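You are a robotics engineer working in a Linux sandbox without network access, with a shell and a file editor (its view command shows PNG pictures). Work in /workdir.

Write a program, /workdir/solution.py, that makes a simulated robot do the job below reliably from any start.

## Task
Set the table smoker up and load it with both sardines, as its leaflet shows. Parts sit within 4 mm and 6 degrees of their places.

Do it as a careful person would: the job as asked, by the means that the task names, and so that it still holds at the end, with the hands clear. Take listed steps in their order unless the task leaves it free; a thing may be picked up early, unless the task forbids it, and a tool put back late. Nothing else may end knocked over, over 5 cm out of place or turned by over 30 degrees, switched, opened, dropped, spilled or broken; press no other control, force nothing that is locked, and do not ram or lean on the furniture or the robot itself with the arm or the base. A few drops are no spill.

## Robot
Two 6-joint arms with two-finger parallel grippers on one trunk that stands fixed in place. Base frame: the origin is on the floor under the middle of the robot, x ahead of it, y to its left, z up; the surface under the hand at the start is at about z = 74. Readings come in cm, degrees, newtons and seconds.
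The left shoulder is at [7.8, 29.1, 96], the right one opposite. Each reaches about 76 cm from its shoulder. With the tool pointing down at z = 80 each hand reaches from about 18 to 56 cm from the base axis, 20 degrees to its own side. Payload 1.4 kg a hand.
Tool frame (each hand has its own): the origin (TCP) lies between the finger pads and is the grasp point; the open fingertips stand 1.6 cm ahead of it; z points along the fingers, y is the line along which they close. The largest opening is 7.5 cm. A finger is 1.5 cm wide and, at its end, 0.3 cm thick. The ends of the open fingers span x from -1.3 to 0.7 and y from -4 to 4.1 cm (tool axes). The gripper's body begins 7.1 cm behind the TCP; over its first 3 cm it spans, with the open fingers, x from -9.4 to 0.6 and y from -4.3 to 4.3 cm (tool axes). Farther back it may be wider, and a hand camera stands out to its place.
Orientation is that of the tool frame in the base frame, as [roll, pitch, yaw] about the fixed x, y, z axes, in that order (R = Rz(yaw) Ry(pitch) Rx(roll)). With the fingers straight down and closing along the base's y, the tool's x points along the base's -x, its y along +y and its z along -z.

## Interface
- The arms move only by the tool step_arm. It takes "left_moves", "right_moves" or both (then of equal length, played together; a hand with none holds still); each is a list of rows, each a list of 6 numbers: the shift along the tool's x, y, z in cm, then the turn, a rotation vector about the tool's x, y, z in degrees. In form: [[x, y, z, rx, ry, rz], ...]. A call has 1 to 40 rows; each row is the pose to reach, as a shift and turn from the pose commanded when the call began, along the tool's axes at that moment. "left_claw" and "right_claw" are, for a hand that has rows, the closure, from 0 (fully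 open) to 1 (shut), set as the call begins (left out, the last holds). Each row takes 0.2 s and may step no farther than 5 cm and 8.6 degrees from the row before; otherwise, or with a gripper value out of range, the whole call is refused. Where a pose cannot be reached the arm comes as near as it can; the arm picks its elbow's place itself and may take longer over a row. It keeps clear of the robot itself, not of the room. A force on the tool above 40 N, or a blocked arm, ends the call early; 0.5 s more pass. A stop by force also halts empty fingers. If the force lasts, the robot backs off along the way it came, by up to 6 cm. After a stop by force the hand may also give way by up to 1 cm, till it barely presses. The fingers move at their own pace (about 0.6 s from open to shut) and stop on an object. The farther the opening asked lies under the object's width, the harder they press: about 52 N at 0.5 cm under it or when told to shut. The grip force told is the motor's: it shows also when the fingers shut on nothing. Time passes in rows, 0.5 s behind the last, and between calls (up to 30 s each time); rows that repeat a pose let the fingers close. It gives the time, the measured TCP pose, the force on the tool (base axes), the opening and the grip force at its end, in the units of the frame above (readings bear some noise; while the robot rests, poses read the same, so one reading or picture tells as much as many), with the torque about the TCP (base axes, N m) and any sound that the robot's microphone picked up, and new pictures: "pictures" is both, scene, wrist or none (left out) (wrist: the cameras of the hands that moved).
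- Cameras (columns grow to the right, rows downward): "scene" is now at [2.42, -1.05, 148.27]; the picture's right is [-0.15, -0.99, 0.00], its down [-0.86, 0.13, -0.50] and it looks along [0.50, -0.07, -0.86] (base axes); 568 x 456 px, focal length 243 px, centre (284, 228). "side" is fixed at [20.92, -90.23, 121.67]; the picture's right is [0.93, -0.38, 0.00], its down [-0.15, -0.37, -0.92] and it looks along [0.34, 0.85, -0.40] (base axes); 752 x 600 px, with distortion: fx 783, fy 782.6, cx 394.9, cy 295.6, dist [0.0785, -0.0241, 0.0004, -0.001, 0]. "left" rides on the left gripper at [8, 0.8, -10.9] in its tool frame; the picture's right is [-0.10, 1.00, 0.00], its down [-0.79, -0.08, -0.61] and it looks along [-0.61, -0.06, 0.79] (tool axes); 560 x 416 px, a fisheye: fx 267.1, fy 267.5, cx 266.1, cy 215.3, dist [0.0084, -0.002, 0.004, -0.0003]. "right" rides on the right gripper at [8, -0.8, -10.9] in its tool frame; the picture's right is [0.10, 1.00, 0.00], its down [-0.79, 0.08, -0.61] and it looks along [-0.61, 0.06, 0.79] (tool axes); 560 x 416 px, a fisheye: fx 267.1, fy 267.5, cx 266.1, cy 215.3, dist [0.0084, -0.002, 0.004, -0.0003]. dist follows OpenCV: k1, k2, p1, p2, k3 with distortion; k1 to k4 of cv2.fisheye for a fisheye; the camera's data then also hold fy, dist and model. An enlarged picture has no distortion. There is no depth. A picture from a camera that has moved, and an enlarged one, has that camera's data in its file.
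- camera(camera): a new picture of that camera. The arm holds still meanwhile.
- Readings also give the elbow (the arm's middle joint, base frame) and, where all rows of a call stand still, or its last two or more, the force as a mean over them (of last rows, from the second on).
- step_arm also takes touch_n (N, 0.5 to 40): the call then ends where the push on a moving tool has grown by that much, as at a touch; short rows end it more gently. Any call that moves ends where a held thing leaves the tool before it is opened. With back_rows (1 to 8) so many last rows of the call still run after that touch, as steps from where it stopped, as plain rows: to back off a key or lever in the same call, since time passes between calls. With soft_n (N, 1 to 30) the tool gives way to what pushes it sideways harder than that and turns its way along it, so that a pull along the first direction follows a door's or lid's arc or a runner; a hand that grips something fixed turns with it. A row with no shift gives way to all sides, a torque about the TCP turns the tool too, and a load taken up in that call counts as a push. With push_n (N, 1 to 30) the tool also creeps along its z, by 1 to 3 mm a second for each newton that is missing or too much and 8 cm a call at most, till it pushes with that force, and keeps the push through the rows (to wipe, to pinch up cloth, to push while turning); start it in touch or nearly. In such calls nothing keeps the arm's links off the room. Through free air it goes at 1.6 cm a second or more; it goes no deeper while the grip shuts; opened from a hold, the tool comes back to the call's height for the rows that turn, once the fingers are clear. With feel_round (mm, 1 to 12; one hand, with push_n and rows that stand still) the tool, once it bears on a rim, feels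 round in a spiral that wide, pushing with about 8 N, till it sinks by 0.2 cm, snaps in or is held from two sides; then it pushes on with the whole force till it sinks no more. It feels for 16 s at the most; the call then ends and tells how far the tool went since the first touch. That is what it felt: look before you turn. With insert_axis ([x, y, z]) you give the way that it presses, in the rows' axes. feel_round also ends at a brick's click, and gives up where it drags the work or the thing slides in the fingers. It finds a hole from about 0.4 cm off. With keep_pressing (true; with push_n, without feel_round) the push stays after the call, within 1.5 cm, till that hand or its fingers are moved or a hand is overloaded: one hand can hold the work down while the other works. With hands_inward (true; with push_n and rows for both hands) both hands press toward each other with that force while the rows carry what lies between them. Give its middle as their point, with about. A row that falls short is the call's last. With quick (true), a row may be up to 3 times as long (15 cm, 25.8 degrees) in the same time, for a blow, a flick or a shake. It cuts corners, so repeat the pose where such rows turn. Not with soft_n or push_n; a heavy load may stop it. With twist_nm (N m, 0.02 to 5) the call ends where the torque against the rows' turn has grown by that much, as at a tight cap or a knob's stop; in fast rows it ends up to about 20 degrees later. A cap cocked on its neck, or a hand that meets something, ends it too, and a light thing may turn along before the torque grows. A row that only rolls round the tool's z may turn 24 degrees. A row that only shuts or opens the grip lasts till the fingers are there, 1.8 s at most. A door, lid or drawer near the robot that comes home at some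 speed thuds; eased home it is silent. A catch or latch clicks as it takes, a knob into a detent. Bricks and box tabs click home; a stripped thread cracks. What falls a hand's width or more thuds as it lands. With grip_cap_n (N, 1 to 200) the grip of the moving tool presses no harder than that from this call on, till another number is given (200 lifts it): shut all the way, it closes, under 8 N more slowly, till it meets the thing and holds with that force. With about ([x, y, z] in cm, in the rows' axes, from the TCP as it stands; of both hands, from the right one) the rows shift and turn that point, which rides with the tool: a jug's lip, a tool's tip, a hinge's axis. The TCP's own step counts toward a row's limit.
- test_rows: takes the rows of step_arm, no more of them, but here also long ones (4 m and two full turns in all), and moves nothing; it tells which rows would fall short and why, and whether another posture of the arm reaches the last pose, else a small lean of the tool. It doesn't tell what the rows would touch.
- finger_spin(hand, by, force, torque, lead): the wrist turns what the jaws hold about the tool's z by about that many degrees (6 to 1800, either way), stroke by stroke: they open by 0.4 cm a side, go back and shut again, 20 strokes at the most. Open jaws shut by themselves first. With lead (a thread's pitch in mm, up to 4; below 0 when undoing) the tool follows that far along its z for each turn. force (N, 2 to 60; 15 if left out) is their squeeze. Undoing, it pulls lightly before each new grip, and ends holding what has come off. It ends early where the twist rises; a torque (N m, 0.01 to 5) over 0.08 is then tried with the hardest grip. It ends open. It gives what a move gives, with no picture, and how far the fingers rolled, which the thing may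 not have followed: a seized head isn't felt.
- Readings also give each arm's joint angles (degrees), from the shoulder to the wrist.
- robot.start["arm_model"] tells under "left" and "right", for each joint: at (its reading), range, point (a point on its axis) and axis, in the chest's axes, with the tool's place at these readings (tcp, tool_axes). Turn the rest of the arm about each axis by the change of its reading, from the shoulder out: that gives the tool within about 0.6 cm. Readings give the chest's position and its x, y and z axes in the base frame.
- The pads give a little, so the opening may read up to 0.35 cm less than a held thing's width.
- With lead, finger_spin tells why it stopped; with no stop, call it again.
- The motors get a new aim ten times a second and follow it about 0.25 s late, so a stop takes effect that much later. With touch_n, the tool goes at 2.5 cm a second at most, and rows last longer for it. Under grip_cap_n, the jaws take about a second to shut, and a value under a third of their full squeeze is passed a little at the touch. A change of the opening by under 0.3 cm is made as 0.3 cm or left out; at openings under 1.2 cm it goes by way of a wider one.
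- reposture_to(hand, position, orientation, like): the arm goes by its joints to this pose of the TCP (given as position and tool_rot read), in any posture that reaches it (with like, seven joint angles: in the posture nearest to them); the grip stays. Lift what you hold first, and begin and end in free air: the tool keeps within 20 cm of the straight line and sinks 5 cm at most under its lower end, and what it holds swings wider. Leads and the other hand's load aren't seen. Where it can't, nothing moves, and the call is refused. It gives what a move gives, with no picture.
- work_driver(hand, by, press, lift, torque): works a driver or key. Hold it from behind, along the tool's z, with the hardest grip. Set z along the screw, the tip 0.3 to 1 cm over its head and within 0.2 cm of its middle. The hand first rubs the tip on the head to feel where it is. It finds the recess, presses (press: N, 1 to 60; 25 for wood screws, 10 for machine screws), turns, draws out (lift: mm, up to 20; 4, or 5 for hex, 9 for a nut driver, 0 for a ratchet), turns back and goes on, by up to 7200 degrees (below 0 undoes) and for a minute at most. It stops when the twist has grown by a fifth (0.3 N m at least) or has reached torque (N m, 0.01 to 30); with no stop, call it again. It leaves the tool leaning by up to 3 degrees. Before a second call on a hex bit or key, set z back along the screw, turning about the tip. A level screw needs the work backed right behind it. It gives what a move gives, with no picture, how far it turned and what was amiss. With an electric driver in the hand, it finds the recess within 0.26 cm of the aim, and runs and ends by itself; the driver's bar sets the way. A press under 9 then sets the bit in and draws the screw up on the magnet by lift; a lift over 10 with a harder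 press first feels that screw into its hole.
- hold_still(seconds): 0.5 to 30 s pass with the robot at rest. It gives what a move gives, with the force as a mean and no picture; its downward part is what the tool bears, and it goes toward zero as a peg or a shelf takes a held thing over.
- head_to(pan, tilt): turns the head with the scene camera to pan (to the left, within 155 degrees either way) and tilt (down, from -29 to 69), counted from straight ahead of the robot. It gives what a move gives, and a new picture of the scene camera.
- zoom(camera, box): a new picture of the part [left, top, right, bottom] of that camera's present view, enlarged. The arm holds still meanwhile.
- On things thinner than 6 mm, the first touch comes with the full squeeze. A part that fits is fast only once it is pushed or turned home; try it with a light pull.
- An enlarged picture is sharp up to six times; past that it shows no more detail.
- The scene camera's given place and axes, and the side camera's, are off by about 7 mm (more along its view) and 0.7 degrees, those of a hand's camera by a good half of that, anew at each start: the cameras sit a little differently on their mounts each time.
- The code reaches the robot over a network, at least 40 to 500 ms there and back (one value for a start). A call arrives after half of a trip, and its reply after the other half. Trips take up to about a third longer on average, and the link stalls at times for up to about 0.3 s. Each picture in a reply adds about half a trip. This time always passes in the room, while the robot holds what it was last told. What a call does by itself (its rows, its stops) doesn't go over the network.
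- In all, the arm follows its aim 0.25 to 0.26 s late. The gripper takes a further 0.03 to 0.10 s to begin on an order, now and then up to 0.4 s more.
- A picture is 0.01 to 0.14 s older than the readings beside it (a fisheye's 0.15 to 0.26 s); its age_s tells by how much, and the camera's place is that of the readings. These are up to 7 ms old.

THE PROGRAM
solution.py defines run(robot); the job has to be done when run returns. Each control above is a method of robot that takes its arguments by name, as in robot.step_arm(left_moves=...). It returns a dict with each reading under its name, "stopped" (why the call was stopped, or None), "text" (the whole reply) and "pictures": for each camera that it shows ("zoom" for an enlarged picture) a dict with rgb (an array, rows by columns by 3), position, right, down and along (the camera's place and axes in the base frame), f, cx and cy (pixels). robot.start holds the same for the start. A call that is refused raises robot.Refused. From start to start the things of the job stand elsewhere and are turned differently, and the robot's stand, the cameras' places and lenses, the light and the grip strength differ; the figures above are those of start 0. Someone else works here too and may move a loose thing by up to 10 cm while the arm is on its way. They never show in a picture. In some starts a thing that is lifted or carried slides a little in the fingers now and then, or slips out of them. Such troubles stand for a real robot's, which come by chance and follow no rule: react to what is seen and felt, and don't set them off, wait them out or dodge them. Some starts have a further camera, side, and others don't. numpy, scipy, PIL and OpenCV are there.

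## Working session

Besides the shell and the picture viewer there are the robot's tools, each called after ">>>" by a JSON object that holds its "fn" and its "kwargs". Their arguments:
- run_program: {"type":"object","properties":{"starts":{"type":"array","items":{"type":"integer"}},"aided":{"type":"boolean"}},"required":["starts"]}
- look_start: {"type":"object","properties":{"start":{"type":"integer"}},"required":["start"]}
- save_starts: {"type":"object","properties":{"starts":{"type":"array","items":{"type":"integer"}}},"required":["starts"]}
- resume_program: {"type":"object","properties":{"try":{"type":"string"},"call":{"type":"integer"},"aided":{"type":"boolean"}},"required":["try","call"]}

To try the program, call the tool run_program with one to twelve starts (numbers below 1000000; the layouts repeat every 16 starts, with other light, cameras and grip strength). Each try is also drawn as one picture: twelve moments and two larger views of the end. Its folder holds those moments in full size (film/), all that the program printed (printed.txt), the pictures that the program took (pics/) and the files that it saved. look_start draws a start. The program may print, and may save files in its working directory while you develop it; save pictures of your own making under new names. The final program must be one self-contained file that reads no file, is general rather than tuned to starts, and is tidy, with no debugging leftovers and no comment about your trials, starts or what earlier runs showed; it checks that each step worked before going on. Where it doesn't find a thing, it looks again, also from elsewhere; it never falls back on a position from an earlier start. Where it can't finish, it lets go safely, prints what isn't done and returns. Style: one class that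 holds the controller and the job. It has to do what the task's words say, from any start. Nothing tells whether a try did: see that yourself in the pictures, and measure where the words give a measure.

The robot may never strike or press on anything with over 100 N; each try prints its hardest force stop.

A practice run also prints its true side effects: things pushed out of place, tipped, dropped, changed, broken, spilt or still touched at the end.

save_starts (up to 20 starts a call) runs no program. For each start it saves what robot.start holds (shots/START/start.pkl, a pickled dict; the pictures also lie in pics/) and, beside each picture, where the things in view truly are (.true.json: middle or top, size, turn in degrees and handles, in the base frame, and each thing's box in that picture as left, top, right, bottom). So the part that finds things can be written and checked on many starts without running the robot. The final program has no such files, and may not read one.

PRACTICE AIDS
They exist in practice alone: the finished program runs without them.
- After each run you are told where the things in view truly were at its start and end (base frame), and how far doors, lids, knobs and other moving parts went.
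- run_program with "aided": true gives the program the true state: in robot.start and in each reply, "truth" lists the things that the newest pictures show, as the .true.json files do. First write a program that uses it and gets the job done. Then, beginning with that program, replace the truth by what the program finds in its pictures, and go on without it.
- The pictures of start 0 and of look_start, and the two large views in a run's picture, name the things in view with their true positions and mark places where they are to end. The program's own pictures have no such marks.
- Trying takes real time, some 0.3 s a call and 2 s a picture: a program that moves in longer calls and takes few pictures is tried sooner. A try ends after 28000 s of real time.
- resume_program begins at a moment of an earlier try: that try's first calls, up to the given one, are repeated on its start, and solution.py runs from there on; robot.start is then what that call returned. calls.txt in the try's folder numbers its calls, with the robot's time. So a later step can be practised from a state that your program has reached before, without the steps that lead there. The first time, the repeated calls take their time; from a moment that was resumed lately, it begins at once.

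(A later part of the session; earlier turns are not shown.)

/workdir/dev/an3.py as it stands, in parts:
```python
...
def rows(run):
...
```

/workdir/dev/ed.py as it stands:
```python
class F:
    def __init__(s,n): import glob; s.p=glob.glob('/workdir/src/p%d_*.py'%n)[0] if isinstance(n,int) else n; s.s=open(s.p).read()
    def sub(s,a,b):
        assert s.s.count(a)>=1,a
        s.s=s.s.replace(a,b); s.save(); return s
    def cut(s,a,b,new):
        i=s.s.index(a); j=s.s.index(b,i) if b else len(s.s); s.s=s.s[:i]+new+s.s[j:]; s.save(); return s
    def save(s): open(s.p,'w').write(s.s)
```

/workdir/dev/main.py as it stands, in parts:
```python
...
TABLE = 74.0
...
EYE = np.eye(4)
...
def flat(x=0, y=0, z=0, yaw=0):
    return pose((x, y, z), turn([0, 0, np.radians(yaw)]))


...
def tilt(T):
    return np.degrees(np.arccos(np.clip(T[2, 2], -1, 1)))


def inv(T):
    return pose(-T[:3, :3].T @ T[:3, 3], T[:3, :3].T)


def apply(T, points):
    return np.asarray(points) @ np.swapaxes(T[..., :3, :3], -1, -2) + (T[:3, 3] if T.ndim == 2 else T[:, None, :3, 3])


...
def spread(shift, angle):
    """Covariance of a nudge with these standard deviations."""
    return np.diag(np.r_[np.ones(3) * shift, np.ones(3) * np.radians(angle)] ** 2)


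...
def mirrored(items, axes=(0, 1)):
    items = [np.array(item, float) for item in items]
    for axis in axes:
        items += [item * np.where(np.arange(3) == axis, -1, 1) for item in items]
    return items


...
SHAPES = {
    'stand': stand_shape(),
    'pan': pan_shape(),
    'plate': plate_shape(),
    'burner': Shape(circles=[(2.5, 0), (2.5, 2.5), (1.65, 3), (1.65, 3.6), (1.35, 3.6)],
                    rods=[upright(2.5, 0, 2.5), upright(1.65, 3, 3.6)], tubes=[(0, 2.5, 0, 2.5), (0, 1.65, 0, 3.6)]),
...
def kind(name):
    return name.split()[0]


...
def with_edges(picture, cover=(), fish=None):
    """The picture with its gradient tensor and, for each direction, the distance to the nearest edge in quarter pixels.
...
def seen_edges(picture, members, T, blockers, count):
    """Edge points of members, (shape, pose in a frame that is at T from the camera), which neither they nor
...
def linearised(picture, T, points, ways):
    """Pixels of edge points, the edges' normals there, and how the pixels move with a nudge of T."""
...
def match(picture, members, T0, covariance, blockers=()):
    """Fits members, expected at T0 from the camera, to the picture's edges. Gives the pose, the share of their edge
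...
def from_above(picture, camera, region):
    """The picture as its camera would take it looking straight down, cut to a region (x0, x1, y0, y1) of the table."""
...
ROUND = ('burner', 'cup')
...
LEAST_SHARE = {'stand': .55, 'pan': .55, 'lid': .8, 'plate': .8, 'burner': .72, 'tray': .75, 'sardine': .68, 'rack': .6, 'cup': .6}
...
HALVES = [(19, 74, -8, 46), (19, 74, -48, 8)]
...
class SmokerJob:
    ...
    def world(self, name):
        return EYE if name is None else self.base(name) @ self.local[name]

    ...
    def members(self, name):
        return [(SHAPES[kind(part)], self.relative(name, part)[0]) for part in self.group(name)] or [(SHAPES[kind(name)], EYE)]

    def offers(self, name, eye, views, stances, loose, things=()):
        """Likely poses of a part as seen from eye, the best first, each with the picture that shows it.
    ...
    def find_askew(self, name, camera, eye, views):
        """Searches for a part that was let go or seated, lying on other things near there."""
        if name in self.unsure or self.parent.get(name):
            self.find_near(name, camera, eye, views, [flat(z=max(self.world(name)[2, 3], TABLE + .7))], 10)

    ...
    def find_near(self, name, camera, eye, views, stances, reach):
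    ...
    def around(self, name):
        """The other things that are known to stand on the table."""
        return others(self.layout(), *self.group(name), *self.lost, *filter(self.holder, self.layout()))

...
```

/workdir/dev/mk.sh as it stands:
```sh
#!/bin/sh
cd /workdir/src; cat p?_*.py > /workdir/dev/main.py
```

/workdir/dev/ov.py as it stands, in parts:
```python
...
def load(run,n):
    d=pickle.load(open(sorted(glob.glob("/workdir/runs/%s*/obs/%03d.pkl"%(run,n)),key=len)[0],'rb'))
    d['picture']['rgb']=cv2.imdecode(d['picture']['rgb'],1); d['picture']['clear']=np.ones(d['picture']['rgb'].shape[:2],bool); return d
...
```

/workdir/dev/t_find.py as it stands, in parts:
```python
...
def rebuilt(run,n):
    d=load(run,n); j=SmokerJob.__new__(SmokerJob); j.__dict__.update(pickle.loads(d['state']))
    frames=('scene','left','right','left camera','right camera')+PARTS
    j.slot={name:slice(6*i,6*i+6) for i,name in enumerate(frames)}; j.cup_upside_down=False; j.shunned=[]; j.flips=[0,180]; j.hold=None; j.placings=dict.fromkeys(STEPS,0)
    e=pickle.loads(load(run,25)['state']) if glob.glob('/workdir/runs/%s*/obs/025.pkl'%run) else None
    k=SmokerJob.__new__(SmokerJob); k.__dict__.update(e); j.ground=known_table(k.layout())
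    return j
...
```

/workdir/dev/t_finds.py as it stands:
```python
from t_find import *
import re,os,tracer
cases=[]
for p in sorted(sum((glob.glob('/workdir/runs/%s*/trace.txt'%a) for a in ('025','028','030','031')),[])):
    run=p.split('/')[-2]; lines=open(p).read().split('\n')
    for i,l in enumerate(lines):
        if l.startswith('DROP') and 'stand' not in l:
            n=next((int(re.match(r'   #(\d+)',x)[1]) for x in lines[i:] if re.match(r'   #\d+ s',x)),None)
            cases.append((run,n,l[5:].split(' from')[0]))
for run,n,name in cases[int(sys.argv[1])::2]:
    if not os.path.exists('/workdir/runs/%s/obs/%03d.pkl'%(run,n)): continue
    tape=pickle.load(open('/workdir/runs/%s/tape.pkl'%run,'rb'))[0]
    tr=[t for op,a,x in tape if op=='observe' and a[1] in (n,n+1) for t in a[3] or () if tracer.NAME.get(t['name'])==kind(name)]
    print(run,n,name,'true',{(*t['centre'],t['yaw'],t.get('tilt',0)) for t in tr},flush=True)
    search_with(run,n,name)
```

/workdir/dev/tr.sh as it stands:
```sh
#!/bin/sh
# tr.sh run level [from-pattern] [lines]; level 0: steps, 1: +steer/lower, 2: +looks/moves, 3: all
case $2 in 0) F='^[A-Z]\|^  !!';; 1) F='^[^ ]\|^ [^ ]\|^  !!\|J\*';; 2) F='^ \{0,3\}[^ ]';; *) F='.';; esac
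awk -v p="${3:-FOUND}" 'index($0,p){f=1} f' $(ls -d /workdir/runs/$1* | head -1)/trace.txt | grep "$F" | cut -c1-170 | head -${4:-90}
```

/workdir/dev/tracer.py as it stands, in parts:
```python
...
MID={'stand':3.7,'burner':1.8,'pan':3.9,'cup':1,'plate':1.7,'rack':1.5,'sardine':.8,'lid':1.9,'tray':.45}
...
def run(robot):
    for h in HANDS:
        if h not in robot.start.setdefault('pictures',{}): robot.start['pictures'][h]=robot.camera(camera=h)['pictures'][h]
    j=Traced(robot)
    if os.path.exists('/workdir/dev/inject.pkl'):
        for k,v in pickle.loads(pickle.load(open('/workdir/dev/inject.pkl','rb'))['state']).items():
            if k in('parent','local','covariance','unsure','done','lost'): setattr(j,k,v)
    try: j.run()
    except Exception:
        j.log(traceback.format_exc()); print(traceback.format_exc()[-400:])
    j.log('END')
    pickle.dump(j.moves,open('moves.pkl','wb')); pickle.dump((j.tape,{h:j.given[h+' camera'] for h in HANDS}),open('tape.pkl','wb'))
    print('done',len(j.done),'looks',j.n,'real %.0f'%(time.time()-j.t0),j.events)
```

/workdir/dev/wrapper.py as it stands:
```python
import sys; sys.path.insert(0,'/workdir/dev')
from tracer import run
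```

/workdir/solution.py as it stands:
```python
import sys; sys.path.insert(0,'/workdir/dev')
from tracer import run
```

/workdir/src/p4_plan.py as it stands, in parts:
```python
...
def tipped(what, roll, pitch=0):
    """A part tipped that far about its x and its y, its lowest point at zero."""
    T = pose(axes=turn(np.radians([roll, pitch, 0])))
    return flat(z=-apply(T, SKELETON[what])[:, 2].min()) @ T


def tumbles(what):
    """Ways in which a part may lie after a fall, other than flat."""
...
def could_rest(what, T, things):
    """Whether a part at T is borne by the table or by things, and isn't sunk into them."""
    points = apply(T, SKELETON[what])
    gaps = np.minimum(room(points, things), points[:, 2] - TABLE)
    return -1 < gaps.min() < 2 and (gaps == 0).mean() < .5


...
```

```bash
cd /workdir/dev; cat > _e.py <<'EOF'
from ed import F
f=F(4)
f.cut('def tumbles(','def could_rest(','''def tumbles(what):
    """Ways in which a part may lie after a fall."""
    if what in ROUND:
        return [tipped(what, roll) for roll in (0, 30, 90)]
    if what == 'sardine':
        return [tipped(what, 0, pitch) for pitch in (0, -20, 20)]
    return [tipped(what, roll) for roll in (0, 20, 40, 60, 85, 155, 175)] + [tipped(what, 0, pitch) for pitch in (18, 36)]


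''')
f=F(5)
f.sub("(self.find_flat, self.find_askew, self.find_tumbled)","(self.find_on_top, self.find_flat, self.find_tumbled)")
f.cut("    def find_askew(","    def find_near(",'''    def find_on_top(self, name, camera, eye, views):
        """Searches for a part that was last known on top of other things, lying near there."""
        if name in self.local and self.world(name)[2, 3] > TABLE + 2:
            self.find_near(name, camera, eye, views, [flat(z=self.world(name)[2, 3])], 10)

    def find_tumbled(self, name, camera, eye, views):
        """Searches for a part that was let go or seated, lying in any way on the table or in the pan."""
        if name in self.unsure or self.parent.get(name):
            levels = [TABLE + .5] + [self.world('pan')[2, 3] + 2.5] * ('pan' in self.done)
            self.find_near(name, camera, eye, views, [flat(z=level) @ T for level in levels for T in tumbles(kind(name))], 26)

''')
EOF
python3 _e.py; sh mk.sh; (OMP_NUM_THREADS=1 python3 t_finds.py 0 > /tmp/f0.txt 2>&1 &  OMP_NUM_THREADS=1 python3 t_finds.py 1 > /tmp/f1.txt 2>&1; wait); cat /tmp/f0.txt /tmp/f1.txt | cut -c1-150
```

```text
025_start45 70 cup true {(29.6, -7.1, 75.0, -98.0, 0)}
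  confirm cup [29.7 -7.3 74. ] -0 tilt 0 True
025_start45 cup at [29.7 -7.3 75.7] heading -0 tilt 0 2 s
025_start47 78 cup true {(38.0, -5.4, 75.5, -171.0, 166)}
  confirm cup [38.7 -5.2 74. ] 0 tilt 0 True
025_start47 cup at [38.8 -5.2 75.7] heading 0 tilt 0 2 s
028_start55 195 plate true {(54.8, -40.4, 75.7, -6.0, 0)}
  confirm plate [ 54.8 -40.5  73.7] 174 tilt 0 True
028_start55 plate at [ 54.8 -40.5  75.3] heading 174 tilt 1 18 s
028_start64 259 sardine 2 true {(53.0, -15.9, 85.4, -104.0, 0), (46.4, 3.6, 74.8, -103.0, 0)}
  confirm sardine 2 [ 60.5 -19.2  74. ] -103 tilt 0 False
  confirm sardine 2 [45.8  3.9 74. ] -103 tilt 0 True
028_start64 sardine 2 at [45.8  4.  75.7] heading -101 tilt 0 4 s
028_start67 156 sardine 1 true {(33.6, -2.2, 75.2, -100.0, 0), (42.5, -4.2, 85.5, -105.0, 163)}
  confirm sardine 1 [54.  -6.7 84.9] 100 tilt 2 False
  confirm sardine 1 [39.6 -3.1 84.6] -91 tilt 2 True
028_start67 sardine 1 at [41.5 -4.9 88.4] heading -91 tilt 17 3 s
028_start90 128 plate true {(58.5, -34.8, 75.7, -46.0, 0)}
  confirm plate [ 58.7 -34.3  74. ] 134 tilt 0 True
028_start90 plate at [ 58.7 -34.2  75.7] heading 134 tilt 0 2 s
030_start67 66 sardine 2 true {(47.3, -3.6, 85.6, 78.0, 31), (42.6, -4.1, 85.3, 84.0, 167)}
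  confirm sardine 2 [ 62.7 -10.6  74. ] -94 tilt 0 False
  confirm sardine 2 [38.3 -2.5 74. ] 79 tilt 0 False
  confirm sardine 2 [38.3 -2.  74. ] 81 tilt 0 False
  confirm sardine 2 [54.1 -0.3 84.7] 94 tilt 16 True
030_start67 sardine 2 at [54.4 -0.9 86.2] heading 93 tilt 17 18 s
031_start68 187 plate true {(45.7, -7.2, 82.7, -109.0, 4)}
  confirm plate [42.6 -8.4 89.1] 71 tilt 4 False
  confirm plate [40.1 -7.7 86.9] 72 tilt 4 False
  confirm plate [37.5 -7.  87.5] 69 tilt 59 True
031_start68 plate at [38.9 -7.5 88.2] heading 69 tilt 59 41 s
025_start45 135 rack true {(36.7, -23.5, 75.5, -85.0, 0)}
  confirm rack [ 36.7 -23.7  74. ] 95 tilt 0 True
025_start45 rack at [ 36.7 -23.6  75.7] heading 95 tilt 0 3 s
028_start54 206 lid true {(35.4, 30.6, 75.9, 90.0, 0)}
  confirm lid [34.8 31.2 74. ] 90 tilt 0 True
028_start54 lid at [34.8 31.1 75.7] heading 90 tilt 0 2 s
028_start64 126 plate true {(56.3, -33.9, 75.7, -75.0, 0)}
  confirm plate [ 55.7 -33.6  74. ] 105 tilt 0 True
028_start64 plate at [ 55.7 -33.7  75.7] heading 105 tilt 0 2 s
028_start67 48 pan true {(52.1, 29.9, 77.9, 78.0, 0)}
  confirm pan [52.8 29.8 74. ] 78 tilt 0 True
028_start67 pan at [52.8 29.8 75.7] heading 78 tilt 0 3 s
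028_start90 96 cup true {(38.0, -18.0, 75.0, -90.0, 0)}
  confirm cup [ 38.2 -17.6  74. ] -0 tilt 0 True
028_start90 cup at [ 38.2 -17.6  75.7] heading -0 tilt 0 2 s
030_start67 7 sardine 1 true {(33.6, -2.2, 75.2, -100.0, 0), (43.3, -4.5, 85.3, 99.0, 167)}
  confirm sardine 1 [63.1 -7.1 74. ] -89 tilt 0 True
030_start67 sardine 1 at [61.8 -5.  75.7] heading -92 tilt 0 5 s
031_start66 108 plate true {(42.5, -8.8, 85.3, -95.0, 24)}
  confirm plate [41.9 -9.6 84.1] 85 tilt 25 True
031_start66 plate at [42.  -8.9 85.5] heading 85 tilt 25 38 s
031_start78 110 plate true {(53.0, -33.3, 75.7, -156.0, 180)}
  confirm plate [47.4 -7.4 88.3] 73 tilt 1 False
  confirm plate [ 53.7 -32.7  77.1] -157 tilt 177 True
031_start78 plate at [ 53.7 -32.8  75.4] heading -156 tilt 177 39 s
```

```bash
cd /workdir; grep -n "reposture_to\|zoom" runs/031_start78/calls.txt | awk -F: '{print $2":"$3}' | cut -c1-110 | tail -30 | head -24; sh dev/tr.sh 031_start78 2 "DROP plate" 14
```

```text
365 734.9 s reposture_to:
371 753.3 s reposture_to:
372 753.5 s zoom:
373 754.4 s zoom:
374 755.3 s zoom:
375 756.2 s zoom:
376 756.5 s zoom:
382 777.9 s reposture_to:
388 796.1 s reposture_to:
389 796.2 s zoom:
390 797.1 s zoom:
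391 798.0 s zoom:
392 799.0 s zoom:
393 799.2 s zoom:
399 820.5 s reposture_to:
405 838.6 s reposture_to:
406 838.8 s zoom:
407 839.6 s zoom:
408 840.7 s zoom:
409 841.7 s zoom:
410 842.0 s zoom:
416 862.9 s reposture_to:
422 880.8 s reposture_to:
423 881.0 s zoom:
DROP plate from 91.7 [54.0 -16.9 87.1]
TROUBLE the right hand was stopped: stopped in row 25 (right hand): the held thing left the tool; 
 relax right
  grip right 1.8 -> 1.81 0.1
  move r 12 dq [-0.0 3.1 -17.6 14.5 0.0 -0.0] qerr [0.0 0.5 -0.2 0.7 -0.1 0.0] err [-.20 -.02 -.37] F [-10 -2 -5]
   #109 r pla*17 [.38 -.55 .57][-0.8 0.6 -1.0] 
  move r 21 dq [-31.3 -37.5 57.7 5.1 -4.7 -7.5] qerr [0.3 -1.2 0.5 0.2 -0.1 0.1] err [-.28 .19 .23] F [4 0 1]
   #110 s   
   #111 s pla 10  
   #112 s pla*14 [.00 .00 .00][0.0 -0.0 0.0] 
   #113 s pla*34 [-.00 -.00 .00][0.0 -0.0 -0.0] 
  move l 15 dq [-31.3 21.0 -25.1 2.1 -2.2 -34.9] qerr [0.2 0.8 -0.7 0.8 -0.4 0.1] err [-.06 .00 -.11] F [-7 2 -3]
   #114 l pla 17  
  move l 10 dq [-1.6 14.2 -22.2 -6.8 6.5 1.1] qerr [-0.0 -0.3 0.1 -0.7 -0.3 -0.1] err [.20 -.16 .18] F [-8 2 -3]
```

```bash
cd /workdir; grep -n "reposture_to\|zoom" runs/031_start66/calls.txt | awk -F: '{print $2":"$3}' | cut -c1-110 | grep -n repost | head -24; sh dev/tr.sh 031_start66 2 "DROP plate" 14; grep reposture runs/031_start78/calls.txt | cut -c1-100 | head -12;  grep -n "left the tool" runs/031_start78/calls.txt runs/031_start66/calls.txt | cut -c1-200
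```

```text
1:1 1.3 s reposture_to:
2:2 2.6 s reposture_to:
15:19 32.9 s reposture_to:
20:56 95.3 s reposture_to:
26:78 141.6 s reposture_to:
30:110 206.7 s reposture_to:
39:167 298.4 s reposture_to:
51:227 396.6 s reposture_to:
59:261 458.2 s reposture_to:
66:273 482.3 s reposture_to:
67:279 499.3 s reposture_to:
74:291 523.2 s reposture_to:
75:297 541.0 s reposture_to:
82:309 565.2 s reposture_to:
83:315 582.4 s reposture_to:
90:327 606.8 s reposture_to:
91:333 624.3 s reposture_to:
98:345 648.3 s reposture_to:
99:351 665.5 s reposture_to:
106:363 689.0 s reposture_to:
107:369 705.9 s reposture_to:
114:381 729.6 s reposture_to:
115:387 746.4 s reposture_to:
122:399 770.3 s reposture_to:
DROP plate from 90.2 [42.2 -5.9 87.6]
TROUBLE the right hand was stopped: stopped in row 4 (right hand): the held thing left the tool; t
 relax right
  grip right 1.8 -> 1.8 0.0
  move r 12 dq [-0.0 -0.9 -11.4 12.3 0.0 -0.0] qerr [0.0 -0.0 0.3 0.4 0.0 -0.2] err [-.22 -.07 -.17] F [-0 -0 -3]
   #107 r pla*68 [-.27 -1.01 .24][-1.5 -1.1 -0.9] 
  move r 24 dq [-39.0 -20.5 23.7 17.3 -42.8 38.9] qerr [0.2 0.5 0.4 -0.4 -0.1 0.5] err [.04 .09 -.35] F [-3 2 -3]
   #108 s pla 34  
   #109 s pla 33  
   #110 s pla*14 [.00 .00 -.00][0.0 0.0 0.0] 
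   #111 s pla 2 pan*67 sta*83 [.00 -.00 -.00][0.0 0.0 -0.0] err[-.02 .08 -.05]0.0
  move l 14 dq [-30.6 20.1 -24.4 4.7 -2.2 -33.8] qerr [-0.2 0.2 -0.2 0.4 -0.3 -0.5] err [-.11 -.18 .03] F [-6 2 -2]
   #112 l pla 16  
  move l 11 dq [-1.4 16.7 -25.7 -8.1 7.7 0.4] qerr [0.3 0.3 -1.0 0.8 -0.8 0.0] err [.04 .02 .24] F [-9 4 -4]
1 1.4 s reposture_to
2 2.8 s reposture_to
51 91.7 s reposture_to
82 163.8 s reposture_to
118 248.5 s reposture_to
196 379.5 s reposture_to
259 486.8 s reposture_to
284 535.5 s reposture_to
296 561.7 s reposture_to
302 579.8 s reposture_to
313 604.4 s reposture_to
319 622.1 s reposture_to
```

```bash
cd /workdir; sed -n 274,292p runs/031_start78/calls.txt | cut -c1-120; sed -n 254,266p runs/031_start66/calls.txt | cut -c1-120; cp runs/031_start78/obs/110.pkl dev/inject.pkl; cp dev/wrapper.py solution.py; echo 4 > dev/limit
```

```text
274 509.5 s camera
275 511.7 s step_arm
276 514.4 s step_arm
277 514.6 s camera
278 521.9 s step_arm
279 523.0 s step_arm
280 524.7 s step_arm
281 528.1 s step_arm
282 528.3 s camera
283 534.5 s step_arm
284 535.5 s reposture_to
285 535.6 s zoom
286 536.4 s zoom
287 537.5 s zoom
288 538.6 s zoom
289 538.9 s zoom
290 540.7 s zoom
291 547.0 s step_arm
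292 547.2 s camera
254 442.1 s zoom
255 445.0 s step_arm
256 446.0 s step_arm
257 447.6 s step_arm
258 450.8 s step_arm
259 450.9 s camera
260 457.4 s step_arm
261 458.2 s reposture_to
262 458.3 s zoom
263 459.1 s zoom
264 459.9 s zoom
265 460.7 s zoom
266 461.8 s zoom
```

>>> {"fn": "resume_program", "kwargs": {"try": "031_start78", "call": 284, "aided": true}}

```text
start 78: the program ran to its end; ended at 540 s after 7 calls; force stops 0; side effects: none; picture: runs/032_start78/film.png
truly, at the start (base frame, cm): smoker stand middle [52.0, -6.0, 77.7], turned -84.0 degrees; spirit burner middle [40.6, -16.3, 75.8], turned -90.0 degrees; smoke pan middle [55.3, 18.1, 77.9], turned -79.0 degrees; wood chip cup middle [33.3, -21.1, 75.0], turned 170.0 degrees; drip plate middle [55.0, -25.6, 75.7], turned 171.0 degrees; wire rack middle [34.9, -35.8, 75.5], turned -25.0 degrees; sardine middle [32.1, -2.1, 75.2], turned -90.0 degrees; sardine middle [37.7, -2.1, 75.2], turned -90.0 degrees; smoker lid middle [35.3, 17.3, 75.9], turned -89.0 degrees; sardine tray middle [34.9, -2.1, 74.4], turned -90.0 degrees
truly, at the end (base frame, cm): smoker stand middle [49.3, -7.2, 77.7], turned -108.0 degrees; spirit burner middle [49.3, -7.3, 76.4], turned -112.0 degrees; smoke pan middle [49.3, -7.4, 84.1], turned -108.0 degrees; wood chip cup middle [49.4, -7.3, 81.6], turned -148.0 degrees; drip plate middle [53.0, -33.3, 75.7], turned -156.0 degrees; wire rack middle [34.9, -35.8, 75.5], turned -25.0 degrees; sardine middle [32.0, -2.1, 75.2], turned -91.0 degrees; sardine middle [37.6, -2.1, 75.2], turned -91.0 degrees; smoker lid middle [35.3, 17.3, 75.9], turned -89.0 degrees; wall clamp middle [37.4, -53.3, 76.5], turned 0.0 degrees; end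 wall middle [42.2, -54.0, 78.5], turned -90.0 degrees; long wall middle [47.0, -58.5, 78.5], turned -90.0 degrees; wall clamp middle [37.4, -63.7, 76.5], turned 0.0 degrees; end wall middle [42.2, -63.0, 78.5], turned -90.0 degrees; draining rack middle [44.6, -58.5, 75.0], turned -90.0 degrees; long wall middle [51.8, -58.5, 78.5], turned -90.0 degrees
^^^^^^^^^^^^^^^^^^^^^^^^^^^^^^^^^^^^^^^^^^^^^^^^^^^^
  File "/workdir/dev/main.py", line 1265, in find_near
    if beyond(T[:3, 3], self.ground) < 10 and could_rest(kind(name), T, things):
       ~~~~~~^^^^^^^^^^^^^^^^^^^^^^^
  File "/workdir/dev/main.py", line 676, in beyond
    planes = ground[ground[:, 0] > -.5]
                    ~~~~~~^^^^^^
TypeError: 'NoneType' object is not subscriptable

done 3 looks 0 real 4 []
```

```bash
cd /workdir/dev; cat > _e.py <<'EOF'
from ed import F
f=F('/workdir/dev/tracer.py')
f.sub("""setattr(j,k,v)
""","""setattr(j,k,v)
        j.ground=pickle.load(open('/workdir/dev/ground.pkl','rb'))
""")
EOF
python3 _e.py; cat > inject.py <<'EOF'
"""inject.py run n"""
from t_find import *
import shutil
run,n=sys.argv[1],int(sys.argv[2])
shutil.copy(glob.glob('/workdir/runs/%s*/obs/%03d.pkl'%(run,n))[0],'/workdir/dev/inject.pkl')
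pickle.dump(rebuilt(run,n).ground,open('/workdir/dev/ground.pkl','wb'))
EOF
python3 inject.py 031_start78 110
```

```text
(no output)
```

>>> {"fn": "resume_program", "kwargs": {"try": "031_start78", "call": 284, "aided": true}}

```text
start 78: the program ran to its end; ended at 1056 s after 171 calls; force stops 0; side effects: none; picture: runs/033_start78/film.png
truly, at the start (base frame, cm): smoker stand middle [52.0, -6.0, 77.7], turned -84.0 degrees; spirit burner middle [40.6, -16.3, 75.8], turned -90.0 degrees; smoke pan middle [55.3, 18.1, 77.9], turned -79.0 degrees; wood chip cup middle [33.3, -21.1, 75.0], turned 170.0 degrees; drip plate middle [55.0, -25.6, 75.7], turned 171.0 degrees; wire rack middle [34.9, -35.8, 75.5], turned -25.0 degrees; sardine middle [32.1, -2.1, 75.2], turned -90.0 degrees; sardine middle [37.7, -2.1, 75.2], turned -90.0 degrees; smoker lid middle [35.3, 17.3, 75.9], turned -89.0 degrees; sardine tray middle [34.9, -2.1, 74.4], turned -90.0 degrees
truly, at the end (base frame, cm): smoker stand middle [49.3, -7.2, 77.7], turned -108.0 degrees; spirit burner middle [49.3, -7.3, 76.4], turned -112.0 degrees; smoke pan middle [49.3, -7.4, 84.1], turned -109.0 degrees; wood chip cup middle [49.4, -7.3, 81.6], turned -148.0 degrees; drip plate middle [53.0, -33.3, 75.7], turned -156.0 degrees; wire rack middle [34.9, -35.8, 75.5], turned -25.0 degrees; sardine middle [32.0, -2.1, 75.2], turned -91.0 degrees; sardine middle [37.6, -2.1, 75.2], turned -91.0 degrees; smoker lid middle [35.3, 17.3, 75.9], turned -89.0 degrees; wall clamp middle [37.4, -53.3, 76.5], turned 0.0 degrees; end wall middle [42.2, -54.0, 78.5], turned -90.0 degrees; long wall middle [47.0, -58.5, 78.5], turned -90.0 degrees; wall clamp middle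 [37.4, -63.7, 76.5], turned 0.0 degrees; end wall middle [42.2, -63.0, 78.5], turned -90.0 degrees; draining rack middle [44.6, -58.5, 75.0], turned -90.0 degrees; long wall middle [51.8, -58.5, 78.5], turned -90.0 degrees
done 3 looks 66 real 535 [(601, 'plate is not where it was'), (651, 'fingers shut to 0.0 cm on plate'), (689, 'plate is not where it was'), (738, 'fingers shut to 0.0 cm on plate'), (797, 'fingers shut to 0.0 cm on plate'), (856, 'fingers shut to 0.0 cm on plate'), (910, 'fingers shut to 0.0 cm on plate'), (981, 'plate is not where it was'), (1014, 'plate is not where it was'), (1048, 'plate is not where it was'), (1056, 'Not done: plate, rack, sardine 1, sardine 2, l')]
```

```bash
cd /workdir; sh dev/tr.sh 033_start78 2 "#1 " 50; sed -n 1,30p dev/ov.py
```

```text
   #1 s pla*70 [.13 -.18 -.18][-0.1 -3.1 1.5] 
   #2 s pla*71 [.11 -.18 -.20][-0.2 -3.0 1.5] 
   #3 s pla*85 [-.20 -.24 .49][0.2 0.3 -0.3] 
FOUND pla[34 -1]-90 missing 
WRONG ['plate']
PICK plate right lean -175 [-7.5 4.3 0.2] side -179 t=539
  move r 29 dq [67.2 47.4 -40.4 -5.1 5.1 66.7] qerr [0.1 0.1 -0.1 -0.1 -0.1 0.2] err [-.04 .09 -.03] F [0 1 2]
  grip right 3.0 -> 3.0 0.0
   #4 r pla*60 [.78 -.86 .04][3.0 2.0 1.7] 
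  move r 7 dq [-0.9 3.4 3.8 -6.6 3.9 -0.7] qerr [-0.1 -0.3 0.4 -0.2 -0.2 0.1] err [.03 -.12 -.00] F [-0 1 3]
   #5 r pla*52 [-.16 .07 .06][-0.1 -0.1 0.1] 
   #6 r pla*47 [.01 .10 -.07][-0.3 0.1 0.1] 
TROUBLE the plate is not where it was
  move r 31 dq [-67.6 -51.4 35.1 15.4 -6.9 -67.0] qerr [-0.1 0.6 -0.2 0.2 -0.2 -0.2] err [-.04 -.11 -.13] F [-3 3 -2]
   #7 s   
   #8 s   
   #9 s pla*84 [-.02 .00 -.01][0.2 0.1 -0.1] 
WRONG ['plate']
PICK plate right lean -170 [7.5 4.3 0.2] side -179 t=610
  move r 23 dq [51.6 22.7 0.6 -24.5 4.9 51.8] qerr [0.1 0.3 0.0 -0.0 -0.0 0.1] err [-.09 .02 -.18] F [-0 -1 2]
  grip right 3.0 -> 3.0 0.2
   #10 r pla*59 [-.12 -.24 .28][-0.8 -0.4 -0.4] 
  move r 8 dq [0.3 4.2 5.1 -10.2 -0.8 0.3] qerr [-0.0 -0.1 0.1 -0.2 -0.2 -0.0] err [.04 -.05 -.01] F [1 0 3]
   #11 r pla*59 [-.06 .03 -.03][0.1 -0.0 -0.1] 
   #12 r pla*58 [.02 -.00 -.01][0.1 0.1 -0.0] 
 steer right 1 [-.04 -.04] side 0.06 z[.01 .03]
 lower right 0.1 5 [-.06 -.01] side 0.07 z[.03 .06] F [-0 -1 2]
   #13 r pla*53 [.01 -.00 .02][0.2 0.0 -0.0] 
  grip right 0.0 -> 0.0 38.4
TROUBLE the fingers shut to 0.0 cm on the plate
 relax right
  grip right 2.0 -> 2.0 0.0
  move r 12 dq [-0.4 -6.6 -4.6 11.2 -0.0 -0.4] qerr [-0.0 0.0 -0.2 0.5 0.0 0.0] err [-.07 -.07 .07] F [-1 0 -4]
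   #14 r pla*54 [-.23 .16 -.04][-0.1 -0.3 0.3] 
  move r 23 dq [-53.2 -26.1 -0.7 26.5 -2.2 -52.4] qerr [0.1 0.3 0.2 -0.1 -0.2 -0.0] err [-.06 .02 -.20] F [-5 3 -2]
   #15 s   
   #16 s   
   #17 s pla*83 [-.01 .00 -.01][0.1 0.1 -0.0] 
WRONG ['plate']
PICK plate left lean -170 [-7.5 4.3 0.2] side -180 t=665
  move l 24 dq [-55.9 27.9 -7.4 -19.8 -1.8 -60.2] qerr [0.0 0.1 0.3 -0.4 -0.2 -0.2] err [-.08 -.01 -.17] F [-0 1 2]
  grip left 3.0 -> 3.0 0.0
   #18 l pla*46 [.61 -1.53 -.44][5.8 1.2 3.4] 
TROUBLE the plate is not where it was
  move l 24 dq [55.4 -25.1 4.3 23.8 3.8 58.0] qerr [-0.2 0.3 -0.1 0.6 0.3 0.3] err [-.17 -.00 -.01] F [-4 -2 -3]
   #19 s   
   #20 s   
   #21 s pla*84 [-.01 .00 -.00][0.1 0.0 -0.0] 
WRONG ['plate']
PICK plate left lean -165 [7.5 4.4 0.2] side -180 t=698
"""ov.py run out n1 n2 ... : overlays of fitted poses on logged pictures"""
import sys,glob,pickle
from main import *
def load(run,n):
    d=pickle.load(open(sorted(glob.glob("/workdir/runs/%s*/obs/%03d.pkl"%(run,n)),key=len)[0],'rb'))
    d['picture']['rgb']=cv2.imdecode(d['picture']['rgb'],1); d['picture']['clear']=np.ones(d['picture']['rgb'].shape[:2],bool); return d
COL=[(255,0,0),(0,255,0),(0,255,255),(255,255,0),(255,0,255),(255,128,0)]
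def draw(d,k=1.,raw=False):
    p=d['picture']; im=cv2.resize(p['rgb'],None,fx=k,fy=k,interpolation=cv2.INTER_CUBIC)
    A=d['after']
    if not raw:
      for i,n in enumerate(x for x in A if x in PARTS):
        bl=[(SHAPES[kind(o)],A[o],-.02) for o in A if o in PARTS and o!=n]+[(gripper_shape(d['opening'][h]),A[h],.1) for h in HANDS]
        pts=seen_edges(p,[(SHAPES[kind(n)],EYE)],A[n],bl,260)[0]
        for u,v in project(p,apply(A[n],pts)): cv2.circle(im,(int((u+.5)*k*4-2),int((v+.5)*k*4-2)),3,COL[i%6],-1,cv2.LINE_AA,2)
    return im
if __name__=='__main__':
    run,out=sys.argv[1:3]; ims=[]; k=1.; cols=2
    for a in sys.argv[3:]:
        if a[0]=='k': k=float(a[1:]); continue
        if a[0]=='c': cols=int(a[1:]); continue
        im=draw(load(run,int(a.strip('r'))),k,'r' in a); c=np.zeros((int(456*k),int(568*k),3),np.uint8); c[:im.shape[0],:im.shape[1]]=im[:c.shape[0],:c.shape[1]]
        cv2.putText(c,a,(4,16),0,.5,(255,255,0),1); ims.append(c)
    while len(ims)%cols: ims.append(0*ims[0])
    cv2.imwrite('/workdir/v/'+out,np.vstack([np.hstack(ims[i:i+cols]) for i in range(0,len(ims),cols)])[...,::-1])
```

```bash
cd /workdir/dev; python3 ov.py 033_start78 a.png c2 1 2 3 4
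```

```text
(no output)
```

View /workdir/v/a.png

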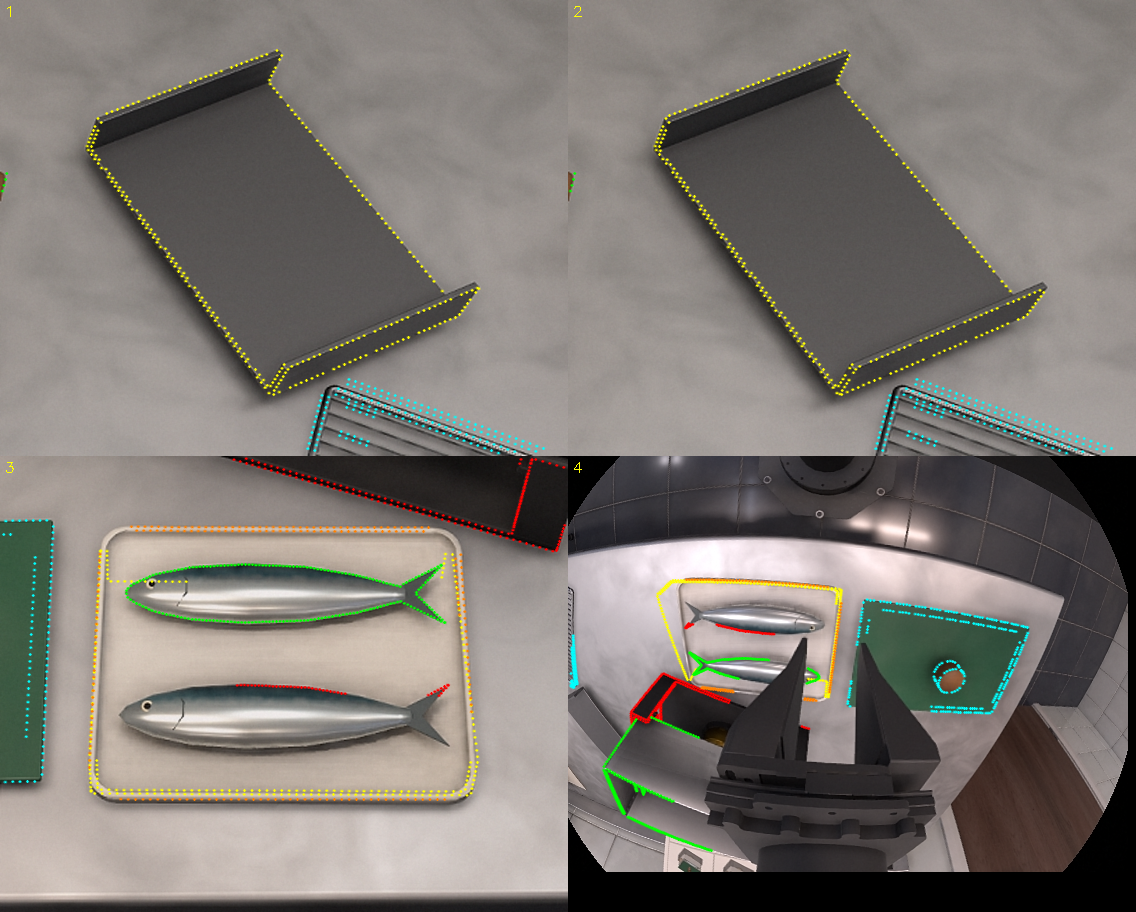

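```bash
cd /workdir/dev; cat > _e.py <<'EOF'
from ed import F
f=F(2)
f.sub('''    legs = (mirrored([((7.65, -5.3, 0), (7.65, 5.3, 0))], (0,))''','''    legs = (mirrored([((x, -5.3, 0), (x, 5.3, 0)) for x in (7.38, 7.65)], (0,))''')
f=F(3)
f.sub('''def tempered(''','''def borrowed(picture, members, T, known):
    """The share of the edge points of members, at T from the camera, that lie along edges of known, (shape, pose, margin)."""
    own, other = (linearised(picture, B, *seen_edges(picture, shapes, B, known, 3000)[:2])
                  for shapes, B in ((members, T), ([entry[:2] for entry in known], EYE)))
    return ((cdist(own[0], other[0]) < 2.5) & (np.abs(own[1] @ other[1].T) > .96)).any(1).mean()


def tempered(''')
f=F(1)
f.sub("from scipy.spatial.transform","from scipy.spatial.distance import cdist\nfrom scipy.spatial.transform")
EOF
python3 _e.py; sh mk.sh; cat > t_off.py <<'EOF'
from t_find import *
import tracer
def go(run,n,name,true,on=None):
    j=rebuilt(*(on or (run,n))); pics=[load(run,n+i)['picture'] for i in (0,1)]
    j.lost.add(name); j.unsure.add(name); eye=j.world('scene'); what=kind(name)
    views=[(with_edges(p),*from_above(p,eye,r),r) for p,r in zip(pics,HALVES)]
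    last=j.world(name)[:2,3]; low,high=np.repeat(last-26,2),np.repeat(last+26,2)
    views=[(*v,np.clip(r,low,high)) for *v,r in views]; views=[v for v in views if np.diff(v[-1])[::2].min()>2]
    things=j.around(name); loose=spread((.5,.5,1.2),(7,7,3))
    levels=[TABLE+.5]+[j.world('pan')[2,3]+2.5]
    keep=LEAST_SHARE[what]; LEAST_SHARE[what]=.6
    of=j.offers(name,eye,views,[flat(z=l)@T for l in levels for T in tumbles(what)],loose,things); LEAST_SHARE[what]=keep
    bl=[(SHAPES[o],inv(eye)@T,.08) for o,T in things]; rows=[]
    for seen,p in of:
        T=eye@seen; m=match(p,j.members(name),seen,spread(.05,.3),bl)
        if m.count<12: continue
        b=borrowed(p,j.members(name),seen,[(s,B,-.02) for s,B,_ in bl]); c=apply(T,[0,0,tracer.MID[what]])
        rows.append((m.share-b,m.share,b,m.count,c,tilt(T),could_rest(what,T,things),np.linalg.norm(c-true)<2))
    print(run,n,name,len(rows))
    rows.sort(key=lambda r:-r[0]*r[6])
    for i,r in enumerate(rows):
        if i<5 or r[-1] and i<40 and not any(q[-1] for q in rows[:i]): print('  %d: %.2f share %.2f borrowed %.2f n %d'%(i,*r[:4]),r[4],'%.0f'%r[5],r[6],'TRUE'*int(r[7]))
cases=[('031_start78',110,'plate',(53,-33.3,75.7)),('031_start68',187,'plate',(45.7,-7.2,82.7)),('031_start66',108,'plate',(42.5,-8.8,85.3)),
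 ('028_start67',156,'sardine 1',(42.5,-4.2,85.5)),('030_start67',66,'sardine 2',(47.3,-3.6,85.6)),('030_start67',7,'sardine 1',(43.3,-4.5,85.3))]
if __name__=='__main__':
    for c in cases[int(sys.argv[1])::2]: go(*c)
EOF
(OMP_NUM_THREADS=1 python3 t_off.py 0 > /tmp/f0.txt 2>&1 &  OMP_NUM_THREADS=1 python3 t_off.py 1 > /tmp/f1.txt 2>&1; wait); cat /tmp/f0.txt /tmp/f1.txt | cut -c1-150
```

```text
031_start78 110 plate 157
  0: 0.80 share 0.80 borrowed 0.00 n 366 [ 53.5 -32.7  75.8] 179 True TRUE
  1: 0.80 share 0.80 borrowed 0.00 n 366 [ 53.5 -32.7  75.8] 179 True TRUE
  2: 0.68 share 0.68 borrowed 0.00 n 350 [ 53.6 -31.9  75.5] 1 True TRUE
  3: 0.60 share 0.60 borrowed 0.00 n 366 [ 53.6 -32.3  75.1] 168 True TRUE
  4: 0.55 share 0.55 borrowed 0.00 n 280 [67.1  7.1 79. ] 50 True 
031_start66 108 plate 138
  0: 0.87 share 0.91 borrowed 0.04 n 240 [42.  -8.9 85.5] 25 True TRUE
  1: 0.87 share 0.92 borrowed 0.05 n 242 [42.  -8.9 85.6] 25 True TRUE
  2: 0.65 share 0.65 borrowed 0.00 n 78 [ 47.1 -10.3  79.6] 39 True 
  3: 0.61 share 0.61 borrowed 0.00 n 373 [66.   0.9 78.2] 152 True 
  4: 0.55 share 0.55 borrowed 0.00 n 128 [44.5 -9.3 83.1] 34 True 
030_start67 66 sardine 2 18
  0: 0.77 share 0.77 borrowed 0.00 n 57 [47.5  4.  85. ] 21 True 
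  1: 0.70 share 0.70 borrowed 0.00 n 126 [54.2 -0.3 85.3] 17 True 
  2: 0.68 share 0.68 borrowed 0.00 n 85 [63.1 -1.6 74.3] 9 True 
  3: 0.63 share 0.63 borrowed 0.00 n 164 [53.7  0.4 85.9] 23 True 
  4: 0.60 share 0.60 borrowed 0.00 n 93 [61.3 -5.2 75.4] 14 True 
031_start68 187 plate 157
  0: 0.66 share 0.66 borrowed 0.00 n 372 [20.9  9.9 79.1] 86 True 
  1: 0.52 share 0.54 borrowed 0.02 n 308 [28.2  4.2 76.7] 2 True 
  2: 0.51 share 0.59 borrowed 0.08 n 364 [21.4 -5.2 79.8] 56 True 
  3: 0.47 share 0.61 borrowed 0.13 n 348 [27.2  0.7 79.1] 19 True 
  4: 0.45 share 0.59 borrowed 0.14 n 171 [44.8 -8.1 83.2] 8 True TRUE
028_start67 156 sardine 1 41
  0: 0.89 share 0.89 borrowed 0.01 n 161 [32.7 -2.2 77.2] 18 True 
  1: 0.72 share 0.77 borrowed 0.05 n 127 [54.7 -1.2 84.9] 26 True 
  2: 0.71 share 0.71 borrowed 0.00 n 130 [61.2  0.3 77. ] 16 True 
  3: 0.65 share 0.69 borrowed 0.04 n 131 [61.3 -0.2 76.9] 19 True 
  4: 0.57 share 0.62 borrowed 0.05 n 118 [61.2 -8.3 76.7] 18 True 
  6: 0.49 share 0.82 borrowed 0.33 n 99 [43.  -4.8 85.5] 19 True TRUE
030_start67 7 sardine 1 32
  0: 0.69 share 0.72 borrowed 0.03 n 129 [54.1 -0.6 85.7] 13 True 
  1: 0.68 share 0.74 borrowed 0.05 n 129 [54.6 -0.9 85.1] 25 True 
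  2: 0.65 share 0.70 borrowed 0.05 n 132 [62.6 -0.2 75.2] 13 True 
  3: 0.56 share 0.61 borrowed 0.05 n 136 [54.3 -8.6 85.4] 19 True 
  4: 0.52 share 0.55 borrowed 0.03 n 112 [61.6 -4.7 76.1] 21 True 
  15: 0.78 share 0.88 borrowed 0.10 n 56 [44.2 -4.7 83.8] 22 False TRUE
```

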